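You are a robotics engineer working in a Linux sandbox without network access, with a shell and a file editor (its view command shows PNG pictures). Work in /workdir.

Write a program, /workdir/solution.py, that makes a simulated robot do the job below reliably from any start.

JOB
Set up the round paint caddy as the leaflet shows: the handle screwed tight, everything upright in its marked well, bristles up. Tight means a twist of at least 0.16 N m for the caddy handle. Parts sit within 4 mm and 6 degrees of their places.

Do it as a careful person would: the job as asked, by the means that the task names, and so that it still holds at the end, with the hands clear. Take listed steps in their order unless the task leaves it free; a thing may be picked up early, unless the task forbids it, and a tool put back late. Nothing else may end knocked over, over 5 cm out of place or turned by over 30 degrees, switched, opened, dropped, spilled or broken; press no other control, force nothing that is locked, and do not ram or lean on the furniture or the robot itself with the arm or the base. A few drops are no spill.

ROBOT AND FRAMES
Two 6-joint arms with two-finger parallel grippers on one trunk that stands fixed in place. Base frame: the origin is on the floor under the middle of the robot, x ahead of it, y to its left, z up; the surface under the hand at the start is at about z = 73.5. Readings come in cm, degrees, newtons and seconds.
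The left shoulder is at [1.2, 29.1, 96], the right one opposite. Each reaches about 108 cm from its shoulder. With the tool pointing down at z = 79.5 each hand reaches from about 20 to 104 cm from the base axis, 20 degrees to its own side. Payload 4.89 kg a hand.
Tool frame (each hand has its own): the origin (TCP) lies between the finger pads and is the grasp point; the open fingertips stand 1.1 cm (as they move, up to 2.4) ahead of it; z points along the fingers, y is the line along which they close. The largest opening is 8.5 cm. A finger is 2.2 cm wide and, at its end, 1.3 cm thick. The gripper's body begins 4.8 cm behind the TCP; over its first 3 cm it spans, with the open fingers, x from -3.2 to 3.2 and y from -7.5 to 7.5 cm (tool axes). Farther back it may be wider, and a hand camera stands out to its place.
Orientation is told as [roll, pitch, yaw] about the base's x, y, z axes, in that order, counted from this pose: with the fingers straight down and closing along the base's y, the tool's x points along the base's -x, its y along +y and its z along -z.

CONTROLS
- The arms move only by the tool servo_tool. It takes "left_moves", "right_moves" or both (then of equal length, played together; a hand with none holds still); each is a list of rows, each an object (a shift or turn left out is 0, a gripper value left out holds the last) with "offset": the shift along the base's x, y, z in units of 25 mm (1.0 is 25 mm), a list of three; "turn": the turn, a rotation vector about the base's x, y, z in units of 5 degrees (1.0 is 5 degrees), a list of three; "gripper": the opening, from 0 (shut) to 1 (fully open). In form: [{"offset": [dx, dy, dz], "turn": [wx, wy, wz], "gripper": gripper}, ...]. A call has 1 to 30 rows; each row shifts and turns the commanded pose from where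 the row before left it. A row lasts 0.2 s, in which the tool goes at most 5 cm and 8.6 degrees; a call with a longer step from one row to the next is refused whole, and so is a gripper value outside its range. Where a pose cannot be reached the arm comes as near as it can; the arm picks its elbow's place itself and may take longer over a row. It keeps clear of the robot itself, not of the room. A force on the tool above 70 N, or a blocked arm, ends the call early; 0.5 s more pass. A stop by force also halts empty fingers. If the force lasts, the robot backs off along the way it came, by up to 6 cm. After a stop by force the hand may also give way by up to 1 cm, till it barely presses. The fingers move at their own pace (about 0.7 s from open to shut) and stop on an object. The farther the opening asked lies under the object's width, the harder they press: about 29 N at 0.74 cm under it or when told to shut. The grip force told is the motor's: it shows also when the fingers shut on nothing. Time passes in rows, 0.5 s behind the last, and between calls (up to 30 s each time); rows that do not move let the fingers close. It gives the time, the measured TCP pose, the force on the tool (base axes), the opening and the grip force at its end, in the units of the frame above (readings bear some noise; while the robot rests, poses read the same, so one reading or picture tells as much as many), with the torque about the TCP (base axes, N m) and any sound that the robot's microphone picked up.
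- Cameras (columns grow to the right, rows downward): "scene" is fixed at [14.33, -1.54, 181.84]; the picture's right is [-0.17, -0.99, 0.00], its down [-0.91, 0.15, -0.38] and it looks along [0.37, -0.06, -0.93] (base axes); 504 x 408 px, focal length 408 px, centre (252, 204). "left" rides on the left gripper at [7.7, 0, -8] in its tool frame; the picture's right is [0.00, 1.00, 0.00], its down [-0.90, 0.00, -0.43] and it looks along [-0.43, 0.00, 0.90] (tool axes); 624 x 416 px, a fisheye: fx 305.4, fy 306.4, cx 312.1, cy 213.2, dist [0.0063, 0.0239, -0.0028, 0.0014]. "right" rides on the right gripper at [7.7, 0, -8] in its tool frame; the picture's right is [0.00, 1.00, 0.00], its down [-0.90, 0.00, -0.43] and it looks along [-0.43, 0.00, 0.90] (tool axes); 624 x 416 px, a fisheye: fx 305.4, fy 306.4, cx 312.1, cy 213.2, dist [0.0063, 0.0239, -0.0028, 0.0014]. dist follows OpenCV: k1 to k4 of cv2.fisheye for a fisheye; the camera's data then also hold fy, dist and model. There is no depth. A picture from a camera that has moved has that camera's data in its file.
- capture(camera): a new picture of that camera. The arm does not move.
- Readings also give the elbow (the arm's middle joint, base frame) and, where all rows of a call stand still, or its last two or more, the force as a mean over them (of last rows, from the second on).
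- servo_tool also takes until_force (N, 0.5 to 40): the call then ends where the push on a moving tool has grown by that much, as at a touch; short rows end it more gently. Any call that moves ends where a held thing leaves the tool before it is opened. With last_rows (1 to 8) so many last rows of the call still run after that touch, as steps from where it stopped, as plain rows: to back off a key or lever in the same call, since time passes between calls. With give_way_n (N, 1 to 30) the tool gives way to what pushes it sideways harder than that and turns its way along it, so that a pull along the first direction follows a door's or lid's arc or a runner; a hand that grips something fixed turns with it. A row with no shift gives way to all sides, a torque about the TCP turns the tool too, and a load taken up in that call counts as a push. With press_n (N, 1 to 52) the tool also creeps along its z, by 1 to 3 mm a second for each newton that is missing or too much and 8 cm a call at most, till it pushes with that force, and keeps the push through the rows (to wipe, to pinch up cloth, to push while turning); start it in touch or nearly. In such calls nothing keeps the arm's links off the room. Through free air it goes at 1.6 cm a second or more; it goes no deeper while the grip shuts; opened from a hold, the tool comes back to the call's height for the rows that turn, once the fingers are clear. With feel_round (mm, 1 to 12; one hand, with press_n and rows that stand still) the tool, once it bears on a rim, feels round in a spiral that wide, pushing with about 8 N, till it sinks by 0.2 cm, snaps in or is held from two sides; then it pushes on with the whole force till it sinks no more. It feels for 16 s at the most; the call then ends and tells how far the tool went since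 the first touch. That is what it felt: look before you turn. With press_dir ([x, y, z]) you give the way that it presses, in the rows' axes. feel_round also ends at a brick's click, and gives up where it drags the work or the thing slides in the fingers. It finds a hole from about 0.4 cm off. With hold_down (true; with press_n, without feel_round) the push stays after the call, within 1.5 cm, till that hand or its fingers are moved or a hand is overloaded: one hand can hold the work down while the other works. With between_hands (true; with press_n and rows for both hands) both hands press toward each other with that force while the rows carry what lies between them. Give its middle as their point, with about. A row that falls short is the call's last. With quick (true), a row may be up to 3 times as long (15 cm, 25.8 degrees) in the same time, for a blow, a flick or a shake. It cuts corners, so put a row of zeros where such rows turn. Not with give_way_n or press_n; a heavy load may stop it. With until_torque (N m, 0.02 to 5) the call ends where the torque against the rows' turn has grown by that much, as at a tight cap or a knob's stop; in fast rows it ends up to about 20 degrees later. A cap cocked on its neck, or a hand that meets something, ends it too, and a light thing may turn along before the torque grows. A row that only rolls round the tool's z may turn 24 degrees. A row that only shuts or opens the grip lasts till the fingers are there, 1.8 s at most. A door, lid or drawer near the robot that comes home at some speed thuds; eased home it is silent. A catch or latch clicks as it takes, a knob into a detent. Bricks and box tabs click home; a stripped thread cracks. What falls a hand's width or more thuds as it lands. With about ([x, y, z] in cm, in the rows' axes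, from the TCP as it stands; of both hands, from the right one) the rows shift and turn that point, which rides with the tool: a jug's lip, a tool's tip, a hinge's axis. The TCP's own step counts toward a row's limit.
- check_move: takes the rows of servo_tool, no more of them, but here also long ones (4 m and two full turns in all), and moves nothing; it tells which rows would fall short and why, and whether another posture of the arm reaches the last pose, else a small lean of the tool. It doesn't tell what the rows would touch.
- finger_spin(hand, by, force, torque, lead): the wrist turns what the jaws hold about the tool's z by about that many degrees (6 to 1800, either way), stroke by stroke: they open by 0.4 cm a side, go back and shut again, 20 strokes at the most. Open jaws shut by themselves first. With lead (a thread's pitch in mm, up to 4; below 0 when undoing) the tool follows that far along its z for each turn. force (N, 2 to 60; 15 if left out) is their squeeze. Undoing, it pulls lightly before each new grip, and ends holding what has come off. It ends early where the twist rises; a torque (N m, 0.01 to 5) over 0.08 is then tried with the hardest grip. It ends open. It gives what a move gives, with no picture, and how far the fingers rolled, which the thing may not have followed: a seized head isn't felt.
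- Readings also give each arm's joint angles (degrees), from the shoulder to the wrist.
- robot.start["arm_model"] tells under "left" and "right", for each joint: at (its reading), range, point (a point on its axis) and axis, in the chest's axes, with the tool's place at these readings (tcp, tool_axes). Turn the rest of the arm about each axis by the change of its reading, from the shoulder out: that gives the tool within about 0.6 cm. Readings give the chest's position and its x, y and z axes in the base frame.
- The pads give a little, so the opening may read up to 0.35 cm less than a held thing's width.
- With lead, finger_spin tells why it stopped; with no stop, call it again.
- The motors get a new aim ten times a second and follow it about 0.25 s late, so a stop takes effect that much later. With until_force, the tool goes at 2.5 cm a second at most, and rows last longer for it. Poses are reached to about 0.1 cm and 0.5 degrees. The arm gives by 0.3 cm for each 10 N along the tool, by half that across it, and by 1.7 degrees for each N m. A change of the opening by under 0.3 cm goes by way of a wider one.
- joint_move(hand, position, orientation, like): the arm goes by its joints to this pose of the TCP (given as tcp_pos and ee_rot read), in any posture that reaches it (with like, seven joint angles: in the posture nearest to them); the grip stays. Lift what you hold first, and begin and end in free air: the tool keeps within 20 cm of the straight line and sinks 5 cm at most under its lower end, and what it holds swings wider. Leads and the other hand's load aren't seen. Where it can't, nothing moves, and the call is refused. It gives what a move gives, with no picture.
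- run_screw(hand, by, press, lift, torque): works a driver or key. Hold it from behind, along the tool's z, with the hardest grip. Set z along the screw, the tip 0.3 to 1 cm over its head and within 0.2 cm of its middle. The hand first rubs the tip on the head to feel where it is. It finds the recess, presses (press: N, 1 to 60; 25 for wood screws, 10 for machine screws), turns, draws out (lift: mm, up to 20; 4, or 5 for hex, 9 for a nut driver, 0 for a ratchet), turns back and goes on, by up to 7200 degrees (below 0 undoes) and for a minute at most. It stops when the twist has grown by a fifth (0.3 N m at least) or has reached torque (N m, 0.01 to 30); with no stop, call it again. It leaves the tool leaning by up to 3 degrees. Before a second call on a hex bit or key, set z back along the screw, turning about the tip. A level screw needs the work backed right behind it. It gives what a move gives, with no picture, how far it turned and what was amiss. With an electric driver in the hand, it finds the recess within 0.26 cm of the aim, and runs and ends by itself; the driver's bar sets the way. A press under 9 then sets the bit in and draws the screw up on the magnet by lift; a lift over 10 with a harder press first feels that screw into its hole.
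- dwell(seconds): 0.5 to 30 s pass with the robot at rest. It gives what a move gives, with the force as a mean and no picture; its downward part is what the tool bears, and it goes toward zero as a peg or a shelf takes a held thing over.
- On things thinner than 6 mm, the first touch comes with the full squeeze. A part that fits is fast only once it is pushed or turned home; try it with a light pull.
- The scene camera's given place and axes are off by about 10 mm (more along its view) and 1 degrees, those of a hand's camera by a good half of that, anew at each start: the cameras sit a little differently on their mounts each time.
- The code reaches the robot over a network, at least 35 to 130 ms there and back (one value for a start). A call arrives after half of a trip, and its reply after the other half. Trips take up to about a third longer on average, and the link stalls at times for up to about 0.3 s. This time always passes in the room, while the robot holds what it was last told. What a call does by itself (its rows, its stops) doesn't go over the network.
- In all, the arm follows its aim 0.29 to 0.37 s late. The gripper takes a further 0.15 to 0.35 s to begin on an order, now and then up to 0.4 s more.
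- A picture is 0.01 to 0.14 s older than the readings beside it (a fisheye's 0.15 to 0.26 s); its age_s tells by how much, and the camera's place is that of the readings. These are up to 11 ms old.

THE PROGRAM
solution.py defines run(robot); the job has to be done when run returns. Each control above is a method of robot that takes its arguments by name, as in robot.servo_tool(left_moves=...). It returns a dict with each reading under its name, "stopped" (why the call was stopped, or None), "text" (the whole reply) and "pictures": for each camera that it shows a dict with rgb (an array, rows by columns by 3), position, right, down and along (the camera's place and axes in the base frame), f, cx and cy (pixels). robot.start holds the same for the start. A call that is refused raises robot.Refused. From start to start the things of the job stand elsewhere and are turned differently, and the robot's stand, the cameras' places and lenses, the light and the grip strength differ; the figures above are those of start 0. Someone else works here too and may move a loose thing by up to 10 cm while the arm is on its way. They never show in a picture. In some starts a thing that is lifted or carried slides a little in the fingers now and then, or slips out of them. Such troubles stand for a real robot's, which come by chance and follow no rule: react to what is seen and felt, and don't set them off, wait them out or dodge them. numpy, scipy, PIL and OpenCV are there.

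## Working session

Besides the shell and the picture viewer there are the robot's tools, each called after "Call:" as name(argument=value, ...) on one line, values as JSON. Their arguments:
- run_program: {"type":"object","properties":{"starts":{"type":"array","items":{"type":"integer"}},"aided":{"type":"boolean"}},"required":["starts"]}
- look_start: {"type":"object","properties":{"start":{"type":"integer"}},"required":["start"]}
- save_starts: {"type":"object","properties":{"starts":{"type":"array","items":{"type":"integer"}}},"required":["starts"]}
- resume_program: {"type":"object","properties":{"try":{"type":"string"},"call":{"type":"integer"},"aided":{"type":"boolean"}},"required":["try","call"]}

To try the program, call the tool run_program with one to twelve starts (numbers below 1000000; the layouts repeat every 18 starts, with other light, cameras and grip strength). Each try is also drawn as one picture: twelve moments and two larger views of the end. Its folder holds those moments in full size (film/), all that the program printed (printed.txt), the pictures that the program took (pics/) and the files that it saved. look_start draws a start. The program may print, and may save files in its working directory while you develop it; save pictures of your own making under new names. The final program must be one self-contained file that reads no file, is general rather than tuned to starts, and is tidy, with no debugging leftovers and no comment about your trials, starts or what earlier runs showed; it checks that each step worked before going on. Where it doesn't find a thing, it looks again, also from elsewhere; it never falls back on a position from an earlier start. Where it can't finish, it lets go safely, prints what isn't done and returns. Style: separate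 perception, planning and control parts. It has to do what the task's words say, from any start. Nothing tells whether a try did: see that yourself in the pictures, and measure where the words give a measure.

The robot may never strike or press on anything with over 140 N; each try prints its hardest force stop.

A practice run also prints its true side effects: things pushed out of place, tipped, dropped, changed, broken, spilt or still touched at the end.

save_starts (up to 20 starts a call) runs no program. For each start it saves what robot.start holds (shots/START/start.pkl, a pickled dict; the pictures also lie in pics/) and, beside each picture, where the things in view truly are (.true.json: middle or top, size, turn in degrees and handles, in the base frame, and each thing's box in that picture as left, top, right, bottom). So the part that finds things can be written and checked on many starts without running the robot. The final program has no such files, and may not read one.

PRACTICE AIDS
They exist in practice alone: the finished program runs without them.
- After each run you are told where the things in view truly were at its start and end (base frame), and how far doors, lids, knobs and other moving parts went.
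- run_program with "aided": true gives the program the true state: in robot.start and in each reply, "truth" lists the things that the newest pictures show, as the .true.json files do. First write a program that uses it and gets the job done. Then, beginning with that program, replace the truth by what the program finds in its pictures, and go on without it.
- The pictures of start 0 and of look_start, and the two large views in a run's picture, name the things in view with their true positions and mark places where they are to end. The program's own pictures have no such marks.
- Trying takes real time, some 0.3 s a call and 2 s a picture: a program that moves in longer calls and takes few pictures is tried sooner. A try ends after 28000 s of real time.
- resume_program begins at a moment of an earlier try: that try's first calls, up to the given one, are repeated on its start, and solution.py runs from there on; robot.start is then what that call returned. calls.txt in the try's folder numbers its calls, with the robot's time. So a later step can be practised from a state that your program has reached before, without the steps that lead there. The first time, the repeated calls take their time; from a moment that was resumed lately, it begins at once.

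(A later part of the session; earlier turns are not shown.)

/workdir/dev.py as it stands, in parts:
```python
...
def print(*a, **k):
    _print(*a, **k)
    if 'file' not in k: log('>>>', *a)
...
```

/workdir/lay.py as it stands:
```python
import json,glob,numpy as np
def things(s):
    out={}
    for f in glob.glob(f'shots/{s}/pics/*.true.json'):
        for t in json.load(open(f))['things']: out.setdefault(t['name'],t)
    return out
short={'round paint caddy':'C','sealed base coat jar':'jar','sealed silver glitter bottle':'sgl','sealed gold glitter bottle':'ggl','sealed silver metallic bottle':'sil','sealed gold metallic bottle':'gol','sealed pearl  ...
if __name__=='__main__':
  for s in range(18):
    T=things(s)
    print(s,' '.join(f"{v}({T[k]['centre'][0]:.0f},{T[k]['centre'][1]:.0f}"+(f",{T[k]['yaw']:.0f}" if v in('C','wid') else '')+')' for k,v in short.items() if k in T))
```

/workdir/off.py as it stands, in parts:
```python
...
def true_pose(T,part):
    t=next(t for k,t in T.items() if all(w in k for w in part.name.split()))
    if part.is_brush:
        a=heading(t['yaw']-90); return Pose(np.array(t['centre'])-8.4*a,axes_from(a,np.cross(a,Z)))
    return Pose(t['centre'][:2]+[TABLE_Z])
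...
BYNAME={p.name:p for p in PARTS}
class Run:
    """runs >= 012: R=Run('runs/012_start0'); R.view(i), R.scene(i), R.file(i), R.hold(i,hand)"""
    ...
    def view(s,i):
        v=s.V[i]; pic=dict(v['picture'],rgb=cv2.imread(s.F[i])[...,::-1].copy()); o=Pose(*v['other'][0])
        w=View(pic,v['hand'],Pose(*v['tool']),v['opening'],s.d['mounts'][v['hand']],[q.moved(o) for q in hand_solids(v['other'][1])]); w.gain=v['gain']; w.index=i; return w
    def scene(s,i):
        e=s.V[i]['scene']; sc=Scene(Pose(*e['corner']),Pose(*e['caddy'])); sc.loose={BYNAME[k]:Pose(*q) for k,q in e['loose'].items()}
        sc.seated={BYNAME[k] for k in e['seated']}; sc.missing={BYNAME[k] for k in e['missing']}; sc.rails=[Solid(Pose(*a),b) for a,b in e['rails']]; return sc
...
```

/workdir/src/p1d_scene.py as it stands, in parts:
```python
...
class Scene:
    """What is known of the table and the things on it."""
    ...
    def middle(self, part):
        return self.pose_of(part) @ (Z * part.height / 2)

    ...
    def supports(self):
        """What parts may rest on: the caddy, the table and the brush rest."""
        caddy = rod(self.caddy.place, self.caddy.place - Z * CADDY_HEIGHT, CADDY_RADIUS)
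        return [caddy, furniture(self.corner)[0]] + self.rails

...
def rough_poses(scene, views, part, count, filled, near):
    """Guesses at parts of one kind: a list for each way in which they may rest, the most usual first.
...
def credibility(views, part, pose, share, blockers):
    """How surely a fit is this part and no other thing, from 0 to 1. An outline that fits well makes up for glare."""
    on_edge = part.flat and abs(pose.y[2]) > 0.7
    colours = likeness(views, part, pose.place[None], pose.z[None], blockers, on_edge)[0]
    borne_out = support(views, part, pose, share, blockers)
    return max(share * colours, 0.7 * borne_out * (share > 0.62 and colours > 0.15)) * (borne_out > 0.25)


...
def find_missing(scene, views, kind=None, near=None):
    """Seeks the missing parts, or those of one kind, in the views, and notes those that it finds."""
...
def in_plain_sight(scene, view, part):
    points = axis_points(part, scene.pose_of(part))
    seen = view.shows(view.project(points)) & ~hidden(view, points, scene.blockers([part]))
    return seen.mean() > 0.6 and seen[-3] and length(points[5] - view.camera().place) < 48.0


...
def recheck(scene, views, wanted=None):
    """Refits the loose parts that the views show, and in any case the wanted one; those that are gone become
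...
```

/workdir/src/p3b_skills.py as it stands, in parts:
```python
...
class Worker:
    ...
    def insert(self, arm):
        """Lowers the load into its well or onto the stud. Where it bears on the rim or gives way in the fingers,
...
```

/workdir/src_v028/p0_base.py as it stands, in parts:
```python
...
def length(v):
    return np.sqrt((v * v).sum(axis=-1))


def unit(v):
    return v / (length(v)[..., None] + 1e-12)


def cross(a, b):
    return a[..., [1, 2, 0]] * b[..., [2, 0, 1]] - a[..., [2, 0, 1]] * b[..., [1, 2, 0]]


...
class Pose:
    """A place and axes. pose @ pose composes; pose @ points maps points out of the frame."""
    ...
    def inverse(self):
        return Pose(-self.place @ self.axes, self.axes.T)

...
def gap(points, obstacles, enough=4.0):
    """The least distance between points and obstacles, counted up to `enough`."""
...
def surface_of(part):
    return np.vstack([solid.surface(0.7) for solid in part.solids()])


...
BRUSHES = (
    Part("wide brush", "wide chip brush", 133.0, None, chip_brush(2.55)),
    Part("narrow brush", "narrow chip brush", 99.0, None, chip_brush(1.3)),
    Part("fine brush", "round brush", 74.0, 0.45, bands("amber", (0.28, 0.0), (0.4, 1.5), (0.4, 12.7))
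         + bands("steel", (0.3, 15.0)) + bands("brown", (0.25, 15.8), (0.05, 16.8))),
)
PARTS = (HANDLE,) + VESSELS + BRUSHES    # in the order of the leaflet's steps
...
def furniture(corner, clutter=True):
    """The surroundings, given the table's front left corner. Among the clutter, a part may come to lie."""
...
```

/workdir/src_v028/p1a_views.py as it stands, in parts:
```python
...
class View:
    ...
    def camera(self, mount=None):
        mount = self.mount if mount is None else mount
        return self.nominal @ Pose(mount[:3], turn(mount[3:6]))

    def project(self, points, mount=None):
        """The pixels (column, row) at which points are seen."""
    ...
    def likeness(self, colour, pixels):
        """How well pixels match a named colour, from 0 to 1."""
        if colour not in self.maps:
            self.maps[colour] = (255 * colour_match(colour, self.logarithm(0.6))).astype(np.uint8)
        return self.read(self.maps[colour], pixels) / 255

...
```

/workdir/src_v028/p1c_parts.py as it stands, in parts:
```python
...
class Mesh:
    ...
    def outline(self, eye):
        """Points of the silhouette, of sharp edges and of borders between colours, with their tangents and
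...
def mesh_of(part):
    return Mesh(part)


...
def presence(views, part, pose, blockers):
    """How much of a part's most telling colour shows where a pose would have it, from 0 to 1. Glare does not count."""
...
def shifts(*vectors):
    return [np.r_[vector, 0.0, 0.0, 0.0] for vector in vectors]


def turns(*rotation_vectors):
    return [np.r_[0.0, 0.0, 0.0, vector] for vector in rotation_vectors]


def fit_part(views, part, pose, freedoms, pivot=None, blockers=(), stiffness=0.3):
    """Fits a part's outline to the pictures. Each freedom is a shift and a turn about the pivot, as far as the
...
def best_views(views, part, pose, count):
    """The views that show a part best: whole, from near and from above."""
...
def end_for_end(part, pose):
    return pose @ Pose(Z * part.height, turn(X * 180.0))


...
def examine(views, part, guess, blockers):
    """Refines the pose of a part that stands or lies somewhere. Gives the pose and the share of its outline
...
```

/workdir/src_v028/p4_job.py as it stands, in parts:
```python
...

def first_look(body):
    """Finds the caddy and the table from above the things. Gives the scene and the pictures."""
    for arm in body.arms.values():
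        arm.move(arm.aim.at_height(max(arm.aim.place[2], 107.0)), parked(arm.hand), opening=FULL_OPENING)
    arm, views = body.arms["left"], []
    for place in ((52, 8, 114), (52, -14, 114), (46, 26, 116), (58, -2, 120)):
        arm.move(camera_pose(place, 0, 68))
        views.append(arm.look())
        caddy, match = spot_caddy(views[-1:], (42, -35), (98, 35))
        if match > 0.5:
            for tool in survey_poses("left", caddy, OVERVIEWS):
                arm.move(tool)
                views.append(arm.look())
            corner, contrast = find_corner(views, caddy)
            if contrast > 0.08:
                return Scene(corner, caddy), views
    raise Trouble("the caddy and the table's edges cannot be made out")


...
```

```bash
cd /workdir && cat src/p1c_parts.py
```

```text
# ======================================================================================
# Perception: the parts
# ======================================================================================

class Mesh:
    """A part's surface as rings of small faces."""

    def __init__(self, part):
        self.part = part
        rings, colours = [(0.0, 0.0)], []
        for half_width, z, colour in part.profile + ((0.0, part.height, "top"),):
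            count = int(np.ceil(np.hypot(half_width - rings[-1][0], z - rings[-1][1]) / 0.45))
            rings += [tuple(ring) for ring in np.linspace(rings[-1], (half_width, z), count + 1)[1:]]
            colours += [colour] * count
        widths, heights = np.array(rings).T
        around = heading(np.arange(0, 360, 11.25 if part.radius > 0.5 else 30.0))
        depths = widths
        if part.flat:
            around = np.array([(x, y, 0.0) for x, y in [(1, k) for k in np.linspace(-1, 1, 9)]])
            around, depths = np.vstack([around, -around]), np.minimum(widths * 10.0, BRUSH_HALF_THICK)
            widths = np.maximum(widths, part.half_width(heights) * (widths == 0))
        self.corners = around * np.column_stack([depths, widths, 0 * widths])[:, None] + heights[:, None, None] * Z
        following = np.roll(self.corners, -1, axis=1)
        self.middles = (self.corners[:-1] + self.corners[1:] + following[:-1] + following[1:]) / 4
        self.normals = unit(cross(following[1:] - self.corners[:-1], self.corners[1:] - following[:-1]))
        self.colours = np.array(colours)

    def covers(self, points, eye):
        """Which of its own points the part hides from an eye; all in the part's frame."""
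        sight = points[:, None] + unit(eye - points)[:, None] * np.arange(0.4, 13.0, 0.5)[:, None]
        z = sight[..., 2]
        x, y = np.abs(sight[..., 0]) / self.part.half_depth(z), np.abs(sight[..., 1]) / self.part.half_width(z)
        size = np.maximum(x, y) if self.part.flat else np.hypot(x, y)
        return ((size < 0.94) & (z > 0.05) & (z < self.part.height - 0.05)).any(axis=1)

    def facing(self, eye):
        return (unit(eye - self.middles) * self.normals).sum(axis=-1)

    def outline(self, eye):
        """Points of the silhouette, of sharp edges and of borders between colours, with their tangents and
        outward directions."""
        front, corners = self.facing(eye) > 0, self.corners
        following = np.roll(corners, -1, axis=1)
        sharp = (self.normals * np.roll(self.normals, 1, axis=1)).sum(axis=-1) < 0.3
        along = (front != np.roll(front, 1, axis=1)) | (front & sharp)
        level = (front[:-1] != front[1:]) | (front[1:] & (self.colours[:-1] != self.colours[1:])[:, None])
        starts = np.vstack([corners[:-1][along], corners[1:-1][level]])
        ends = np.vstack([corners[1:][along], following[1:-1][level]])
        inner = np.vstack([np.where(front[..., None], self.middles, np.roll(self.middles, 1, axis=1))[along],
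                           np.where(front[1:, :, None], self.middles[1:], self.middles[:-1])[level]])
        points = (starts + ends) / 2
        seen = ~self.covers(points, eye) & (length(ends - starts) > 0.05)
        return points[seen], unit(ends - starts)[seen], unit(points - inner)[seen]


@lru_cache(maxsize=None)
def mesh_of(part):
    return Mesh(part)


def surface_colours(view, part, pose, blockers=()):
    """The colours that a view shows on a part's surface, with the heights of those places on the part."""
    mesh, eye = mesh_of(part), pose.inverse() @ view.camera().place
    points = mesh.middles[mesh.facing(eye) > 0.35]
    pixels = view.project(pose @ points)
    seen = view.shows(pixels) & ~mesh.covers(points, eye)
    seen[seen] = ~hidden(view, pose @ points[seen], blockers)
    return view.colours(pixels[seen]), points[seen, 2]


MARKS = {                           # heights on a part at which its colours tell it, the clearest first
    "handle": (9.9, 6.0, 4.0, 2.0, 0.3),
    "beaker": (2.8, 4.8, 0.9),
    "pot": (5.8, 3.4, 1.2),
    "jar": (6.6, 4.3, 1.5),
    "glitter": (9.0, 9.8, 8.4),
    "metallic": (9.0, 9.8, 8.1),
    "wide chip brush": (9.6, 0.7, 3.8, 6.5, 12.1, 14.0, 16.1),
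    "narrow chip brush": (9.6, 0.7, 3.8, 6.5, 12.1, 14.0, 16.1),
    "round brush": (7.0, 1.0, 4.5, 9.5, 11.0, 13.8),
}


def likeness(views, part, feet, axes, blockers=(), on_edge=False):
    """How well the pictures' colours agree with a part that has its foot and its axis in each of these places.
    Its colours have to show across its width, and not beside it."""
    total, weight = np.zeros(len(feet)), np.zeros(len(feet))
    marks = MARKS[part.kind]
    for view in views:
        shown = view.shows(view.project(np.stack([feet + axes * z for z in (min(marks), max(marks))]))).any(axis=0)
        foot, axis = feet[shown], axes[shown]
        side = unit(cross(axis, Z if part.flat else view.camera().place - foot))
        front = cross(side, axis)
        for z in marks:
            colour, middle = part.colour_at(z), foot + axis * z
            width, depth = (part.half_width(z), part.half_depth(z))[::-1 if on_edge else 1]
            face = middle + front * depth * 0.8
            inside = view.project(np.stack([face - 0.6 * width * side, face + 0.6 * width * side]))
            score = view.likeness(colour, inside).mean(axis=0)
            if colour in COLOURS or colour == "black":
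                outside = view.project(np.stack([middle - (width + 0.7) * side, middle + (width + 0.7) * side]))
                score *= 1.0 - 0.8 * view.likeness(colour, outside).mean(axis=0)
            seen = (view.shows(inside).all(axis=0) & ~hidden(view, face, blockers)) * (2.0 if z == marks[0] else 1.0)
            total[shown] += seen * score
            weight[shown] += seen
    return total / np.maximum(weight + 1.0, min(len(views), 2) * (len(marks) + 1.0) * (0.5 if blockers else 1.0))


def presence(views, part, pose, blockers):
    """How much of a part's most telling colour shows where a pose would have it, from 0 to 1. Glare does not count."""
    key, matching, telling = part.colour_at(MARKS[part.kind][0]), 0.0, 0.0
    for view in views:
        colours, heights = surface_colours(view, part, pose, blockers)
        colours = colours[np.array([part.colour_at(z) == key for z in heights], bool)]
        logarithms = np.log(colours + 0.05)
        unshaded = logarithms - np.minimum(logarithms.mean(axis=1, keepdims=True), 0.0)
        match = colour_match(key if key in COLOURS else "silver", unshaded)
        matching += match.sum()
        telling += np.maximum(match, (colours / view.gain).min(axis=1) < GLARE).sum()
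    return matching / max(telling, 12.0)


def support(views, part, pose, share, blockers):
    """How well the pictures bear out a fit of which this share of the outline fits, from 0 to 1."""
    return share * presence(views, part, pose, blockers) * (share > 0.4)


def guess_by_colour(views, part, spots, directions, count, on_edge=False):
    """The likeliest poses of a part that has its clearest mark at one of the spots and points in one of the
    directions."""
    mark = MARKS[part.kind][0]
    if len(directions) > 1:
        total, seen = np.zeros(len(spots)), np.zeros(len(spots))
        for view in views:
            pixels = view.project(spots)
            shown = view.shows(pixels)
            total, seen = total + shown * view.likeness(part.colour_at(mark), pixels), seen + shown
        share = total / np.maximum(seen, min(len(views), 2))
        best = np.argsort(-share)[:100000 // len(directions)]
        spots = spots[best[share[best] > 0.25]]
    axes = np.tile(directions, (len(spots), 1))
    feet = np.repeat(spots, len(directions), axis=0) - axes * mark
    scores, poses = likeness(views, part, feet, axes, on_edge=on_edge), []
    while len(poses) < count and len(scores) and scores.max() > 0.2:
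        best = np.argmax(scores)
        poses.append(Pose(feet[best], axes_from(axes[best], cross(axes[best], Z) + 1e-6 * Y)).spun(90.0 * on_edge))
        apart = length(feet - feet[best]) + 4.0 * length(axes - axes[best])
        scores[apart < 2.5] = 0.0
    return poses


def shifts(*vectors):
    return [np.r_[vector, 0.0, 0.0, 0.0] for vector in vectors]


def turns(*rotation_vectors):
    return [np.r_[0.0, 0.0, 0.0, vector] for vector in rotation_vectors]


def fit_part(views, part, pose, freedoms, pivot=None, blockers=(), stiffness=0.3):
    """Fits a part's outline to the pictures. Each freedom is a shift and a turn about the pivot, as far as the
    pose may be off. Gives the pose and the share of the outline in sight that fits."""
    freedoms = np.array(freedoms).reshape(-1, 6)
    pivot = pose @ (Z * part.height / 2) if pivot is None else pivot

    def moved(values):
        shift, rotation = np.split(values @ freedoms, 2)
        return Pose(pivot + shift, turn(rotation)) @ pose.shifted(-pivot)

    def outlines(values):
        """For each view: the outline's pixels, its normals and how the pixels move with each freedom."""
        now = moved(values)
        for view in views:
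            local, tangents, outward = mesh_of(part).outline(now.inverse() @ view.camera().place)
            pixels, normals = pixel_normals(view, now @ local, outward @ now.axes.T, tangents @ now.axes.T)
            seen = view.shows(pixels)
            seen[seen] = ~hidden(view, now @ local[seen], [*blockers, *view.other_hand])
            slopes = [(view.project(moved(values + 0.01 * step) @ local[seen]) - pixels[seen]) / 0.01
                      for step in np.eye(len(values))]
            if seen.sum() >= 8:
                yield view, pixels[seen], normals[seen], np.reshape(slopes, (len(values), seen.sum(), 2))

    values = np.zeros(len(freedoms))
    for span, blur in ((1.0, 3.0), (0.35, 1.8), (0.12, 1.2)):
        seen_outlines = list(outlines(values))
        travel = np.max([np.abs(slopes).max(axis=(1, 2)) for *_, slopes in seen_outlines] + [0.0 * values], axis=0)
        count = int(np.clip(np.prod(2.0 + 2.0 * span * travel / blur), 50, 5000))
        tried = np.vstack([0.0 * values, np.random.default_rng(0).uniform(-span, span, (count, len(values)))])
        scores = -stiffness * ((values + tried) ** 2).sum(axis=1)
        for view, pixels, normals, slopes in seen_outlines:
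            scores += view.edginess(pixels + np.tensordot(tried, slopes, 1), normals, blur).sum(axis=1)
        values = values + tried[np.argmax(scores)]

    share = 0.0
    for reach in (3.0, 2.0):
        rates, offsets, in_sight = [np.zeros((0, len(values)))], [[]], 0
        for view, pixels, normals, slopes in outlines(values):
            edges, strength = find_edges(view, pixels, normals, reach,
                                         lambda colours, rise: length(rise / (colours + 0.05)))
            used, in_sight = strength > 0.045, in_sight + len(pixels)
            rates.append((slopes * normals).sum(axis=-1).T[used])
            offsets.append(((edges - pixels) * normals).sum(axis=1)[used])
        rates, offsets, step = np.vstack(rates), np.concatenate(offsets), 0.0 * values
        for _ in range(6):
            weighted = rates.T / (1.0 + (offsets - rates @ step) ** 2)
            step = np.linalg.solve(weighted @ rates + stiffness * 10.0 * np.eye(len(values)),
                                   weighted @ offsets - stiffness * 10.0 * values)
        values, share = values + step, (np.abs(offsets - rates @ step) < 1.3).sum() / max(in_sight, 30)
    return moved(values), float(share)


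def axis_points(part, pose):
    return pose @ (Z * np.linspace(0.5, part.height - 0.5, 12)[:, None])


def best_views(views, part, pose, count):
    """The views that show a part best: whole, from near and from above."""
    def worth(view):
        sight = view.camera().place - points[6]
        return view.shows(view.project(points)).mean() ** 3 * (0.3 + unit(sight)[2]) / length(sight)

    points = axis_points(part, pose)
    return sorted((view for view in views if worth(view) > 0.0), key=worth, reverse=True)[:count]


def upright(pose):
    return pose.z[2] > 0.97


def edge_field(views, grid):
    """The edges that the views show in a level plane, as vectors at twice the angle of their normals."""
    field, seen = np.zeros(grid.shape[:2] + (2,), np.float32), np.zeros(grid.shape[:2], np.float32)
    for view in views:
        pixels = view.project(grid)
        image = cv2.GaussianBlur(np.log(view.colours(pixels) + 0.05), (0, 0), 0.7)
        dx, dy = np.gradient(image, axis=(0, 1))
        doubled = np.dstack([(dx * dx - dy * dy).sum(axis=-1), (2 * dx * dy).sum(axis=-1)])
        shown, size = ndimage.binary_erosion(view.shows(pixels), iterations=3), np.sqrt(length(doubled))
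        field, seen = field + unit(doubled) * (shown * size / (size + 0.05))[..., None], seen + shown
    return cv2.GaussianBlur(field / np.maximum(seen, 2.0)[..., None], (0, 0), 0.8).astype(np.float32)


def guess_by_outline(views, part, low, high, filled, count, on_edge):
    """The likeliest poses of a part that lies with its axis in the level plane between two corners, clear of the
    solids. This goes by edges alone, so it works where glare or shade spoil the colours."""
    step, half = 0.25, 38
    grid = level_grid(low, high, step, low[2])
    field = edge_field(views, grid)
    field[np.min([solid.distance(grid) for solid in filled], axis=0) < 0.8] = 0.0
    level = Pose(-X * part.height / 2, axes_from(X, -Y)).spun(90.0 * on_edge)
    points, tangents, _ = mesh_of(part).outline(level.inverse() @ (100.0 * Z))
    poses, scores = [Pose(axes=turn(Z * angle)) @ level for angle in range(0, 360, 5)], []
    for pose in poses:
        cells = tuple(np.round((pose @ points)[:, :2] / step).astype(int).T + half)
        along, pattern = tangents @ pose.axes.T, np.zeros((2 * half + 1, 2 * half + 1, 2), np.float32)
        pattern[cells] = np.column_stack([along[:, 1] ** 2 - along[:, 0] ** 2, -2 * along[:, 0] * along[:, 1]])
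        scores.append(sum(cv2.filter2D(field[..., k], -1, pattern[..., k]) for k in (0, 1)) / length(pattern).sum())
    turned, score, guesses = np.argmax(scores, axis=0), np.max(scores, axis=0), []
    while len(guesses) < count and score.max() > 0.08:
        cell = np.unravel_index(np.argmax(score), score.shape)
        score[length(grid - grid[cell]) < 2.0] = 0.0
        guess = poses[turned[cell]].shifted(grid[cell])
        guesses += [guess, end_for_end(part, guess)]
    return guesses


def end_for_end(part, pose):
    return pose @ Pose(Z * part.height, turn(X * 180.0))


def mouth_first(views, part, pose, blockers):
    """A lying beaker's pose, end for end if need be: its mouth is the end that looks dark."""
    evidence, disc = 0.0, heading(np.arange(0, 360, 30.0)) * 0.4 * part.radius
    for view, (z, sign) in product(views, ((part.height, 1.0), (0.0, -1.0))):
        points = pose @ (disc + Z * z)
        pixels, facing = view.project(points), sign * unit(view.camera().place - points) @ pose.z
        seen = view.shows(pixels) & ~hidden(view, points, blockers) & (facing > 0.15)
        darkness = ramp(view.colours(pixels).mean(axis=1), 0.9, 0.6) - 0.5
        evidence += sign * (seen * facing * darkness).sum()
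    return pose if evidence >= 0.0 else end_for_end(part, pose)


def examine(views, part, guess, blockers):
    """Refines the pose of a part that stands or lies somewhere. Gives the pose and the share of its outline
    that fits. From a single picture, the part's height and slope are taken as they are."""
    views, across = best_views(views, part, guess, 4), unit(cross(guess.z, Z))
    freedoms = shifts(X, Y) if upright(guess) else shifts(0.55 * across, cross(across, Z)) + turns(5.0 * Z)
    pose, share = fit_part(views, part, guess, freedoms, blockers=blockers)
    if len(views) > 1 and not upright(guess) and share > 0.3:
        freedoms = shifts(0.5 * X, 0.5 * Y, 0.8 * Z) + turns(2.0 * Z, 7.0 * across) + turns(15.0 * pose.z) * part.flat
        sloping, sloping_share = fit_part(views, part, pose, freedoms, blockers=blockers)
        if sloping_share > share + 0.15:
            pose, share = sloping, sloping_share
    return pose, share


def wrong_paint(views, part, pose, blockers):
    """How badly a bottle's body fits the paint that this part holds, from 0 to 1. Pearl is warmer than silver,
    and paler when set against the cap, which has the same light."""
    if part.kind not in ("glitter", "metallic"):
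        return 0.0
    golds, pearls = [], []
    for view in best_views(views, part, pose, 5):
        colours, heights = surface_colours(view, part, pose, blockers)
        body, cap = (np.log(colours[(heights > low) & (heights < high)] + 0.05) for low, high in ((2, 7), (8.2, 10)))
        grey = body[colour_match("silver", body) > 0.5]
        if len(body) >= 15:
            golds.append(colour_match("gold", body).mean())
        if len(grey) >= 15 and len(cap) >= 5:
            paleness = np.median(grey.mean(axis=1)) - np.median(cap[:, 0])
            pearls.append(paleness + 2.5 * np.median(grey[:, 0] - grey[:, 2]))
    gold = ramp(np.mean(golds), 0.05, 0.5) if golds else 0.5
    pearl = ramp(np.mean(pearls), -0.67, 0.33) if pearls else 0.5
    if part.kind == "glitter":
        pearl = 0.0
    fits = {"gold": gold, "pearl": (1 - gold) * pearl, "silver": (1 - gold) * (1 - pearl)}
    return float(1.0 - fits[part.colour_at(3.0)])
```

```bash
cd /workdir && export OMP_NUM_THREADS=1 OPENBLAS_NUM_THREADS=1 && cat > /tmp/f1.py <<'E'
import sys; sys.path.insert(0,'/workdir')
from off import *
for run in sys.argv[1:]:
    R=Run(run); views=[R.view(i) for i in range(13)]
    sc=R.scene(13); part=BYNAME['fine brush']
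    print(run,'stored',sc.middle(part), sc.loose[part].z)
    sc2=Scene(sc.corner,sc.caddy)
    blockers=sc2.blockers(); filled=furniture(sc.corner,clutter=True)
    for rank,guesses in enumerate(rough_poses(sc2,views,part,4,filled,None)):
        for g in guesses:
            pose,share=examine(views,part,g,blockers)
            q=credibility(views,part,pose,share,blockers)
            surface=pose@surface_of(part)
            print(rank,'guess',g@(Z*8.4),g.z,'->',pose@(Z*8.4),pose.z,'share %.2f q %.2f'%(share,q),'gap %.2f'%gap(surface,sc2.supports()), [v.index for v in best_views(views,part,g,4)])
E
python3 /tmp/f1.py runs/031_start412 runs/029_start304
```

```text
runs/031_start412 stored [ 75.37 -22.94  74.12] [-0.13 -0.99  0.03]
0 guess [ 75.14 -18.57  75.1 ] [0.09 1.   0.  ] -> [ 75.5  -18.77  75.1 ] [0.12 0.99 0.  ] share 0.57 q 0.38 gap 1.25 [9, 8, 6, 11]
0 guess [ 74.89 -22.26  75.1 ] [-0.09 -1.    0.  ] -> [ 74.98 -22.88  75.1 ] [-0.12 -0.99  0.  ] share 0.74 q 0.51 gap 1.25 [9, 8, 11, 0]
0 guess [ 74.44 -25.41  75.1 ] [-0.09 -1.    0.  ] -> [ 74.84 -24.37  75.1 ] [-0.11 -0.99  0.  ] share 0.53 q 0.33 gap 1.25 [9, 8, 4, 0]
0 guess [ 75.71 -15.89  75.1 ] [0.17 0.98 0.  ] -> [ 76.09 -16.03  75.1 ] [0.2  0.98 0.  ] share 0.28 q 0.00 gap 1.25 [5, 12, 6, 11]
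1 guess [ 76.04 -19.47  73.9 ] [0.09 1.   0.  ] -> [ 75.74 -20.76  73.9 ] [0.11 0.99 0.  ] share 0.45 q 0.27 gap 0.05 [9, 8, 6, 11]
1 guess [ 75.79 -24.06  73.9 ] [-0.09 -1.    0.  ] -> [ 75.37 -22.99  74.08] [-0.12 -0.99  0.02] share 0.68 q 0.50 gap 0.10 [9, 8, 11, 4]
1 guess [ 76.61 -17.24  73.9 ] [0.17 0.98 0.  ] -> [ 75.78 -18.84  73.9 ] [0.11 0.99 0.  ] share 0.37 q 0.00 gap 0.05 [5, 12, 9, 6]
1 guess [ 75.34 -27.21  73.9 ] [-0.09 -1.    0.  ] -> [ 75.81 -24.73  73.56] [-0.02 -1.   -0.06] share 0.60 q 0.44 gap -0.81 [9, 8, 4, 10]
1 guess [ 45.57 -40.07  73.9 ] [0. 1. 0.] -> [ 45.25 -40.71  73.9 ] [0.02 1.   0.  ] share 0.33 q 0.00 gap 0.05 [7, 9, 8, 0]
1 guess [ 45.57 -40.07  73.9 ] [-0. -1.  0.] -> [ 45.2  -40.04  73.9 ] [ 0. -1.  0.] share 0.46 q 0.00 gap 0.05 [7, 9, 8, 0]
1 guess [45.57 -9.32 73.9 ] [0. 1. 0.] -> [ 45.3  -10.21  73.9 ] [0.01 1.   0.  ] share 0.44 q 0.00 gap 0.05 [8, 6, 11, 0]
1 guess [45.57 -9.32 73.9 ] [-0. -1.  0.] -> [45.71 -9.13 73.9 ] [-0.04 -1.    0.  ] share 0.22 q 0.00 gap 0.05 [8, 6, 9, 0]
runs/029_start304 stored [ 75.35 -22.84  74.24] [-0.13 -0.99  0.03]
0 guess [ 75.17 -18.6   75.1 ] [0.09 1.   0.  ] -> [ 75.61 -18.79  75.1 ] [0.12 0.99 0.  ] share 0.58 q 0.37 gap 1.25 [12, 0, 8, 6]
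0 guess [ 74.93 -22.29  75.1 ] [-0.09 -1.    0.  ] -> [ 75.05 -22.97  75.1 ] [-0.12 -0.99  0.  ] share 0.72 q 0.51 gap 1.25 [9, 8, 0, 6]
0 guess [ 74.48 -25.44  75.1 ] [-0.09 -1.    0.  ] -> [ 74.51 -24.56  75.1 ] [-0.04 -1.    0.  ] share 0.43 q 0.29 gap 1.25 [9, 8, 4, 10]
0 guess [ 75.75 -16.37  75.1 ] [0.17 0.98 0.  ] -> [ 75.92 -17.32  75.1 ] [0.18 0.98 0.  ] share 0.36 q 0.00 gap 1.25 [5, 12, 6, 8]
1 guess [ 75.83 -24.09  73.9 ] [-0.09 -1.    0.  ] -> [ 75.47 -23.02  73.9 ] [-0.11 -0.99  0.  ] share 0.55 q 0.36 gap 0.05 [9, 8, 0, 6]
1 guess [ 76.07 -19.5   73.9 ] [0.09 1.   0.  ] -> [ 75.7  -20.74  73.9 ] [0.12 0.99 0.  ] share 0.48 q 0.26 gap 0.05 [12, 9, 8, 6]
1 guess [ 76.65 -17.27  73.9 ] [0.17 0.98 0.  ] -> [ 76.06 -18.99  73.9 ] [0.04 1.   0.  ] share 0.31 q 0.00 gap 0.05 [5, 12, 6, 8]
1 guess [ 75.38 -26.79  73.9 ] [-0.09 -1.    0.  ] -> [ 75.34 -25.42  73.9 ] [-0.11 -0.99  0.  ] share 0.49 q 0.35 gap 0.05 [9, 8, 4, 10]
1 guess [ 45.6 -40.1  73.9] [0. 1. 0.] -> [ 45.6  -40.28  72.01] [0.   1.   0.03] share 0.51 q 0.00 gap -0.65 [7, 9, 8, 0]
1 guess [ 45.6 -40.1  73.9] [-0. -1.  0.] -> [ 45.37 -39.1   73.9 ] [ 0.02 -1.    0.  ] share 0.35 q 0.00 gap 0.05 [7, 9, 8, 0]
1 guess [ 45.6 -38.1  73.9] [0. 1. 0.] -> [ 45.32 -38.49  73.9 ] [0.01 1.   0.  ] share 0.41 q 0.00 gap 0.05 [7, 9, 8, 0]
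1 guess [ 45.6 -38.1  73.9] [-0. -1.  0.] -> [ 45.37 -38.24  73.9 ] [ 0.02 -1.    0.  ] share 0.37 q 0.00 gap 0.05 [7, 9, 8, 0]
```

```bash
cd /workdir && grep -n "REST_HEIGHT\|RAILS" src/*.py; grep -n "def furniture" -A25 src/p0_base.py
```

```text
src/p0_base.py:193:REST_HEIGHT, RAILS = 1.2, (2.8, 11.9)      # the rails' places along the brushes on them
src/p1d_scene.py:65:            self.rails += [box((-4.5, y - 0.5, 0.0), (4.5, y + 0.5, REST_HEIGHT)).moved(pose) for y in RAILS]
src/p1d_scene.py:110:        yield by_colour(flat_ground[~on_caddy] + Z * (REST_HEIGHT + depth), level)
290:def furniture(corner, clutter=True):
291-    """The surroundings, given the table's front left corner. Among the clutter, a part may come to lie."""
292-    lean = turn(Y * 30.0)
293-    leaflet = Solid(Pose(np.array([23.1, -23.6, 0.0]) + lean @ (1.0, 0.0, 15.5), lean), (1.0, 22.5, 15.5))
294-    return [solid.moved(corner) for solid in (
295-        box((0.0, 0.0, -4.0), (46.0, -200.0, 0.0)),                 # table
296-        box((45.5, 30.0, 0.0), (60.0, -200.0, 120.0)),              # wall
297-        box((38.8, -43.0, 11.6), (50.0, -200.0, 14.5)),             # window sill
298-        leaflet,
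299-        box((28.1, -104.6, 0.0), (30.1, -120.2, 12.0)),             # framed picture
300-        box((25.4, -108.2, 0.0), (32.8, -116.6, 3.2)),              # its holder
301-        box((23.0, -124.0, 0.0), (46.0, -175.0, 27.0)),             # easel leaflet
302-        box((5.0, -109.0, 0.0), (24.0, -135.0, 2.0)),               # the clutter: parts of an easel
303-    )[:None if clutter else -1]]
304-
305-
306-FULL_OPENING = 8.5
307-CAMERA_IN_TOOL = Pose((7.7, 0.0, -8.0), axes_from(np.array([-0.43, 0.0, 0.9]), np.array([-0.9, 0.0, -0.43])))
308-BASE_AXIS = np.array([6.0, 42.0, 96.0])     # of the left arm, at the shoulder's height
309-UPPER_ARM, FOREARM, WRIST_OFFSET, WRIST_LINK, TOOL_LENGTH = 42.5, 39.2, 13.4, 10.0, 24.2
310-
311-
312-def fingertip_reach(opening):
313-    """How far the fingertips stand ahead of the TCP; they advance as the hand shuts."""
314-    return 1.1 + 0.94 * (np.sqrt(5.715 ** 2 - (opening / 2 - 0.5) ** 2) - 4.31)
315-
```

```bash
cd /workdir && export OMP_NUM_THREADS=1 OPENBLAS_NUM_THREADS=1 && cat > /tmp/f2.py <<'E'
import sys; sys.path.insert(0,'/workdir')
from off import *
for run in sys.argv[1:]:
    R=Run(run); views=[R.view(i) for i in range(13)]
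    sc=R.scene(13); part=BYNAME['fine brush']
    sc2=Scene(sc.corner,sc.caddy)
    find_missing(sc2,views)
    print(run,'after find',sc2.middle(part), sc2.loose[part].z)
    showing=[v for v in views if in_plain_sight(sc2,v,part)]
    print('showing',[v.index for v in showing])
    bl=sc2.blockers([part]); g=sc2.loose[part]
    vs,across=best_views(showing,part,g,4),unit(cross(g.z,Z))
    print([ (v.index,v.hand,v.camera().place) for v in vs])
    pose,share=fit_part(vs,part,g,shifts(0.55 * across, cross(across, Z)) + turns(5.0 * Z),blockers=bl)
    print('level',pose@(Z*8.4),share)
    fr = shifts(0.5 * X, 0.5 * Y, 0.8 * Z) + turns(2.0 * Z, 7.0 * across)
    p2,s2=fit_part(vs,part,pose,fr,blockers=bl); print('sloping',p2@(Z*8.4),p2.z,s2)
    recheck(sc2,views)
    print('after recheck',sc2.middle(part))
    for p in BRUSHES: print(p.name, sc2.middle(p))
E
python3 /tmp/f2.py runs/031_start412 runs/029_start304; python3 - <<'E'
import lay
T=lay.things(16)
for k,t in T.items():
    if 'brush' in k or 'caddy' in k: print(k,t['centre'],t.get('yaw'))
E
```

```text
runs/031_start412 after find [ 74.98 -22.88  75.1 ] [-0.12 -0.99  0.  ]
showing [4, 9, 10]
[(9, 'right', array([ 58.01, -22.58, 113.27])), (4, 'left', array([51.21,  3.1 , 97.54])), (10, 'right', array([51.44,  4.58, 97.43]))]
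level [ 74.94 -22.88  75.1 ] 0.47843137254901963
sloping [ 75.36 -22.87  74.15] [-0.12 -0.99  0.02] 0.7944664031620553
after recheck [ 75.36 -22.87  74.15]
wide brush [ 63.57 -21.46  75.12]
narrow brush [ 70.33 -22.24  75.12]
fine brush [ 75.36 -22.87  74.15]
runs/029_start304 after find [ 75.05 -22.97  75.1 ] [-0.12 -0.99  0.  ]
showing [4, 9, 10]
[(9, 'right', array([ 57.85, -22.46, 115.26])), (4, 'left', array([51.31,  3.78, 97.17])), (10, 'right', array([50.43,  4.53, 98.95]))]
level [ 74.92 -22.9   75.1 ] 0.4362934362934363
sloping [ 75.35 -22.93  74.22] [-0.13 -0.99  0.03] 0.7607843137254902
after recheck [ 75.35 -22.93  74.22]
wide brush [ 63.65 -21.52  75.04]
narrow brush [ 70.39 -22.2   75.12]
fine brush [ 75.35 -22.93  74.22]
round paint caddy [62.2, 3.8, 76.3] -92.0
fine detail brush [74.8, -22.8, 75.1] -7.0
narrow chip brush [70.3, -22.3, 75.1] -7.0
wide chip brush [63.5, -21.5, 75.1] -7.0
caddy handle [55.2, -14.7, 79.1] -106.0
```

```bash
cd /workdir && export OMP_NUM_THREADS=1 OPENBLAS_NUM_THREADS=1 && cat > /tmp/f3.py <<'E'
import sys; sys.path.insert(0,'/workdir')
from off import *
R=Run('runs/031_start412'); part=BYNAME['fine brush']; sc=R.scene(13)
T=lay.things(16); tp=true_pose(T,part); tp=Pose(tp.place,tp.axes)
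print(tp@(Z*8.4), tp.z)
tp=end_for_end(part,tp) if tp.z[1]>0 else tp
rows=[]
for i in (4,9,10,8):
    v=R.view(i); img=cv2.resize(v.rgb.astype(np.uint8),None,fx=4,fy=4,interpolation=cv2.INTER_CUBIC)
    raw=img.copy()
    for pose,col in ((tp,(0,255,0)),(sc.loose[part],(255,0,255))):
        pts,_,_=mesh_of(part).outline(pose.inverse()@v.camera().place)
        px=v.project(pose@pts)
        for p in px: cv2.circle(img,tuple(((p+0.5)*4).astype(int).tolist()),1,col,-1)
    c=((v.project(tp@(Z*8.4))+0.5)*4).astype(int)
    def cr(a):
        a=np.pad(a,((400,400),(400,400),(0,0))); return a[c[1]+400-170:c[1]+400+170,c[0]+400-330:c[0]+400+330]
    rows.append(np.hstack([cr(raw),cr(img)]))
cv2.imwrite('v/a.png',np.vstack(rows)[...,::-1])
E
python3 /tmp/f3.py
```

```text
[ 74.8 -22.8  75.1] [-0.12 -0.99  0.  ]
```

View /workdir/v/a.png

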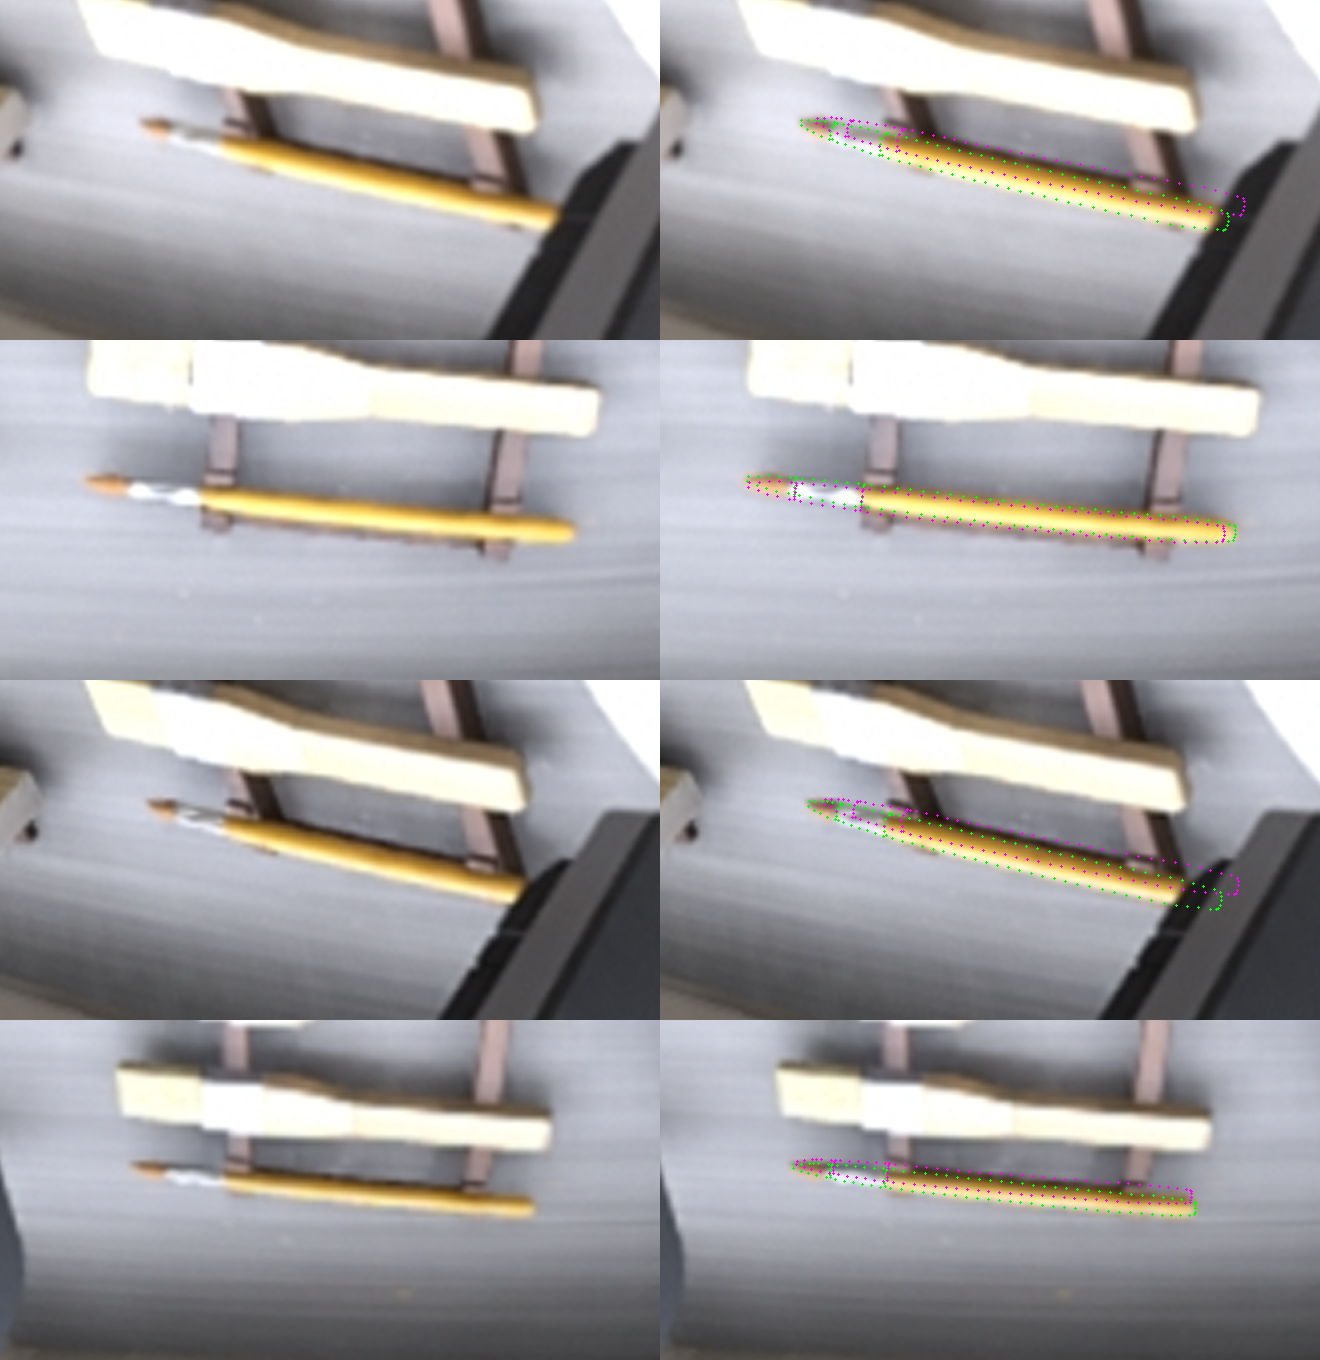

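```bash
cd /workdir && export OMP_NUM_THREADS=1 OPENBLAS_NUM_THREADS=1 && cat > /tmp/f4.py <<'E'
import sys; sys.path.insert(0,'/workdir')
from off import *
for run in sys.argv[1:]:
    R=Run(run); views=[R.view(i) for i in range(13)]
    sc=R.scene(13); part=BYNAME['fine brush']
    sc2=Scene(sc.corner,sc.caddy)
    find_missing(sc2,views)
    showing=[v for v in views if in_plain_sight(sc2,v,part)]
    bl=sc2.blockers([part]); g=sc2.loose[part]
    vs,across=best_views(showing,part,g,4),unit(cross(g.z,Z))
    pose,share=fit_part(vs,part,g,shifts(0.55 * across, cross(across, Z)) + turns(5.0 * Z),blockers=bl)
    print('level',pose@(Z*8.4),share,presence(vs,part,pose,bl), likeness(vs,part,pose.place[None],pose.z[None],bl))
    fr = shifts(0.5 * X, 0.5 * Y, 0.8 * Z) + turns(2.0 * Z, 7.0 * across)
    p2,s2=fit_part(vs,part,pose,fr,blockers=bl); print('sloping',p2@(Z*8.4),p2.z,s2,presence(vs,part,p2,bl), likeness(vs,part,p2.place[None],p2.z[None],bl))
E
python3 /tmp/f4.py runs/031_start412 runs/029_start304; ls runs | wc -l; ls runs/02[2-9]*/log.pkl runs/03*/log.pkl | wc -l; du -sh runs
```

```text
level [ 74.94 -22.88  75.1 ] 0.47843137254901963 0.8442679 [0.71]
sloping [ 75.36 -22.87  74.15] [-0.12 -0.99  0.02] 0.7944664031620553 0.76874703 [0.74]
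level [ 74.92 -22.9   75.1 ] 0.4362934362934363 0.8404717 [0.8]
sloping [ 75.35 -22.93  74.22] [-0.13 -0.99  0.03] 0.7607843137254902 0.7899886 [0.72]
115
47
3.0G	runs
```

```bash
cd /workdir && export OMP_NUM_THREADS=1 OPENBLAS_NUM_THREADS=1 && cat > /tmp/f5.py <<'E'
import sys,os; sys.path.insert(0,'/workdir')
from off import *
for run in sys.argv[1:]:
    try:
        R=Run(run); n=next(i for i,v in enumerate(R.V) if v['tag'] not in ('first_look','survey','run') and i>6)
    except Exception as e: print(run,'skip',repr(e)[:50]); continue
    if len(R.F)<n: print(run,'nopics'); continue
    views=[R.view(i) for i in range(n)]
    sc=R.scene(n); T=lay.things(int(run.split('start')[1])%18)
    sc2=Scene(sc.corner,sc.caddy)
    find_missing(sc2,views)
    def errs(): return {p:(sc2.middle(p)-true_pose(T,p)@(Z*p.height/2)) if p in sc2.loose and p not in sc2.missing else np.full(3,9.0) for p in PARTS}
    a=errs(); recheck(sc2,views); b=errs()
    f=lambda e,ps:'%.2f'%max(length(e[p]) for p in ps)
    print(run[5:],n,'vessels',f(a,PARTS[:9]),f(b,PARTS[:9]),'brushes',' '.join('%.2f>%.2f'%(length(a[p]),length(b[p])) for p in BRUSHES),'dz',' '.join('%.2f>%.2f'%(a[p][2],b[p][2]) for p in BRUSHES),flush=True)
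E
ls -d runs/02[2-9]_* runs/03*_* > /tmp/runs.txt; for r in $(cat /tmp/runs.txt); do [ -f $r/log.pkl ] && echo $r; done > /tmp/runs2.txt; wc -l /tmp/runs2.txt; (timeout 560 python3 /tmp/f5.py $(awk 'NR%2==0' /tmp/runs2.txt) > /tmp/o1.txt 2>&1 &  timeout 560 python3 /tmp/f5.py $(awk 'NR%2==1' /tmp/runs2.txt) > /tmp/o2.txt 2>&1; wait); sort /tmp/o1.txt /tmp/o2.txt
```

```text
47 /tmp/runs2.txt
022_start185 13 vessels 0.14 0.12 brushes 0.05>0.05 0.06>0.07 0.24>0.12 dz 0.02>0.02 0.02>0.02 0.00>0.00
022_start186 13 vessels 0.23 0.25 brushes 0.19>0.14 0.16>0.18 0.25>0.25 dz -0.09>-0.09 0.02>0.02 0.00>0.00
022_start188 13 vessels 0.08 0.08 brushes 0.18>0.19 0.30>0.30 0.21>0.18 dz -0.09>-0.09 -0.14>-0.14 0.00>0.00
022_start190 13 vessels 0.20 0.19 brushes 0.08>0.06 0.12>0.12 0.21>0.20 dz -0.02>-0.02 -0.04>-0.04 0.18>0.18
022_start191 13 vessels 0.08 0.08 brushes 0.05>0.07 0.26>0.26 0.21>0.19 dz -0.02>-0.02 -0.12>-0.12 0.00>0.00
023_start184 13 vessels 0.12 0.12 brushes 0.06>0.06 0.12>0.14 0.16>0.11 dz 0.02>0.02 0.02>0.02 0.00>0.00
023_start192 13 vessels 0.10 0.10 brushes 0.06>0.07 0.17>0.17 0.18>0.09 dz 0.02>0.02 -0.09>-0.09 0.00>0.00
023_start193 13 vessels 0.08 0.09 brushes 0.08>0.08 0.12>0.12 0.11>0.12 dz 0.02>0.02 -0.10>-0.10 0.00>0.00
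023_start194 13 vessels 0.12 0.13 brushes 0.09>0.10 0.11>0.11 0.16>0.07 dz 0.02>0.02 0.02>0.02 0.00>0.00
023_start196 13 vessels 0.15 0.15 brushes 0.07>0.06 0.03>0.03 0.22>0.16 dz 0.02>0.02 0.02>0.02 0.00>0.00
023_start197 13 vessels 0.13 0.13 brushes 0.03>0.03 0.08>0.10 0.27>0.22 dz 0.02>0.02 0.02>0.02 0.00>0.00
024_start200 13 vessels 0.19 0.19 brushes 0.12>0.13 0.18>0.15 0.25>0.18 dz -0.09>-0.09 -0.10>-0.10 0.00>0.00
024_start201 13 vessels 0.12 0.11 brushes 0.04>0.10 0.08>0.05 0.17>0.16 dz 0.02>0.02 0.02>0.02 0.00>0.00
024_start202 13 vessels 0.22 0.22 brushes 0.10>0.11 0.10>0.11 0.15>0.11 dz -0.06>-0.06 0.02>0.02 0.00>0.00
024_start203 13 vessels 0.15 0.14 brushes 0.05>0.05 0.11>0.11 0.25>0.22 dz 0.02>0.02 0.02>0.02 0.00>0.00
024_start204 13 vessels 0.20 0.17 brushes 0.19>0.19 0.21>0.21 0.42>0.42 dz -0.09>-0.09 0.02>0.02 0.00>0.00
024_start205 13 vessels 0.09 0.09 brushes 0.16>0.15 0.05>0.04 0.22>0.18 dz -0.11>-0.11 0.02>0.02 0.00>0.00
024_start207 13 vessels 0.23 0.22 brushes 0.13>0.13 0.11>0.13 0.18>0.17 dz -0.09>-0.09 0.02>0.02 0.00>0.00
025_start208 13 vessels 0.09 0.10 brushes 0.19>0.20 0.07>0.05 0.22>0.22 dz -0.13>-0.13 0.02>0.02 0.00>0.00
025_start209 13 vessels 0.12 0.13 brushes 0.12>0.12 0.16>0.16 0.18>0.13 dz 0.02>0.02 -0.12>-0.12 0.00>0.00
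025_start210 13 vessels 0.14 0.14 brushes 0.13>0.14 0.11>0.13 0.10>0.06 dz -0.10>-0.10 0.02>0.02 0.00>0.00
025_start211 13 vessels 0.08 0.09 brushes 0.04>0.04 0.10>0.09 0.10>0.10 dz 0.02>0.02 0.02>0.02 0.00>0.00
025_start213 13 vessels 0.09 0.09 brushes 0.09>0.09 0.19>0.24 0.18>0.14 dz -0.04>-0.04 -0.13>-0.13 0.00>0.00
025_start215 13 vessels 0.11 0.11 brushes 0.04>0.04 0.24>0.26 0.21>0.19 dz 0.02>0.02 -0.12>-0.12 0.00>0.00
025_start216 13 vessels 0.25 0.25 brushes 0.10>0.10 0.25>0.24 0.17>0.17 dz 0.02>0.02 -0.20>-0.20 0.00>0.00
025_start217 13 vessels 0.11 0.11 brushes 0.15>0.15 0.05>0.06 0.28>0.20 dz -0.07>-0.07 0.02>0.02 0.00>0.00
026_start211 7 vessels 0.11 0.11 brushes 0.15>0.05 0.66>0.25 0.18>0.06 dz 0.02>0.02 0.01>0.01 0.00>0.00
026_start217 7 vessels 0.12 0.11 brushes 0.07>0.09 0.05>0.21 0.31>1.06 dz 0.02>0.02 0.02>0.02 0.00>0.00
029_start304 13 vessels 0.15 0.15 brushes 0.17>0.17 0.10>0.13 0.30>1.04 dz -0.06>-0.06 0.02>0.02 0.00>-0.88
029_start306 13 vessels 0.13 0.13 brushes 0.07>0.07 0.05>0.05 0.20>0.09 dz 0.02>0.02 0.02>0.02 0.00>0.00
029_start310 13 vessels 0.17 0.16 brushes 0.09>0.09 0.12>0.15 0.22>0.20 dz 0.02>0.02 0.02>0.02 0.00>0.00
030_start400 13 vessels 0.16 0.16 brushes 0.18>0.18 0.14>0.17 0.15>0.14 dz -0.08>-0.08 0.02>0.02 0.00>0.00
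030_start401 13 vessels 0.17 0.15 brushes 0.08>0.08 0.07>0.06 0.20>0.10 dz 0.02>0.02 0.02>0.02 0.00>0.00
030_start402 13 vessels 0.17 0.19 brushes 0.11>0.10 0.11>0.12 0.29>0.29 dz -0.07>-0.07 0.02>0.02 0.00>0.00
030_start403 13 vessels 0.15 0.15 brushes 0.21>0.24 0.13>0.15 0.30>0.24 dz -0.09>-0.09 0.02>0.02 0.00>0.00
030_start404 13 vessels 0.15 0.15 brushes 0.08>0.08 0.22>0.22 0.21>0.18 dz 0.02>0.02 -0.12>-0.12 0.00>0.00
030_start405 13 vessels 0.13 0.13 brushes 0.12>0.13 0.10>0.06 0.33>0.17 dz 0.02>0.02 0.02>0.02 0.00>0.00
030_start406 13 vessels 0.12 0.12 brushes 0.14>0.14 0.04>0.05 0.22>0.16 dz -0.11>-0.11 0.02>0.02 0.00>0.00
030_start407 13 vessels 0.09 0.09 brushes 0.10>0.09 0.13>0.12 0.26>0.28 dz 0.09>0.09 0.02>0.02 0.00>0.00
031_start408 13 vessels 0.10 0.10 brushes 0.08>0.09 0.17>0.14 0.14>0.07 dz 0.02>0.02 -0.12>-0.12 0.00>0.00
031_start409 13 vessels 0.11 0.11 brushes 0.08>0.08 0.18>0.18 0.13>0.10 dz 0.02>0.02 -0.11>-0.11 0.00>0.00
031_start410 13 vessels 0.15 0.16 brushes 0.10>0.10 0.19>0.17 0.17>0.11 dz 0.02>0.02 0.02>0.02 0.00>0.00
031_start411 13 vessels 0.14 0.14 brushes 0.08>0.08 0.13>0.12 0.24>0.22 dz 0.02>0.02 0.02>0.02 0.00>0.00
031_start412 13 vessels 0.09 0.09 brushes 0.08>0.08 0.07>0.07 0.19>1.11 dz 0.02>0.02 0.02>0.02 0.00>-0.95
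031_start413 13 vessels 0.15 0.15 brushes 0.08>0.08 0.10>0.10 0.23>0.23 dz -0.04>-0.04 0.02>0.02 0.00>0.00
031_start414 13 vessels 0.14 0.14 brushes 0.10>0.09 0.17>0.17 0.13>0.05 dz 0.00>0.00 -0.12>-0.12 0.00>0.00
031_start415 13 vessels 0.12 0.13 brushes 0.17>0.17 0.22>0.20 0.24>0.54 dz -0.10>-0.10 -0.08>-0.08 0.00>0.00
```

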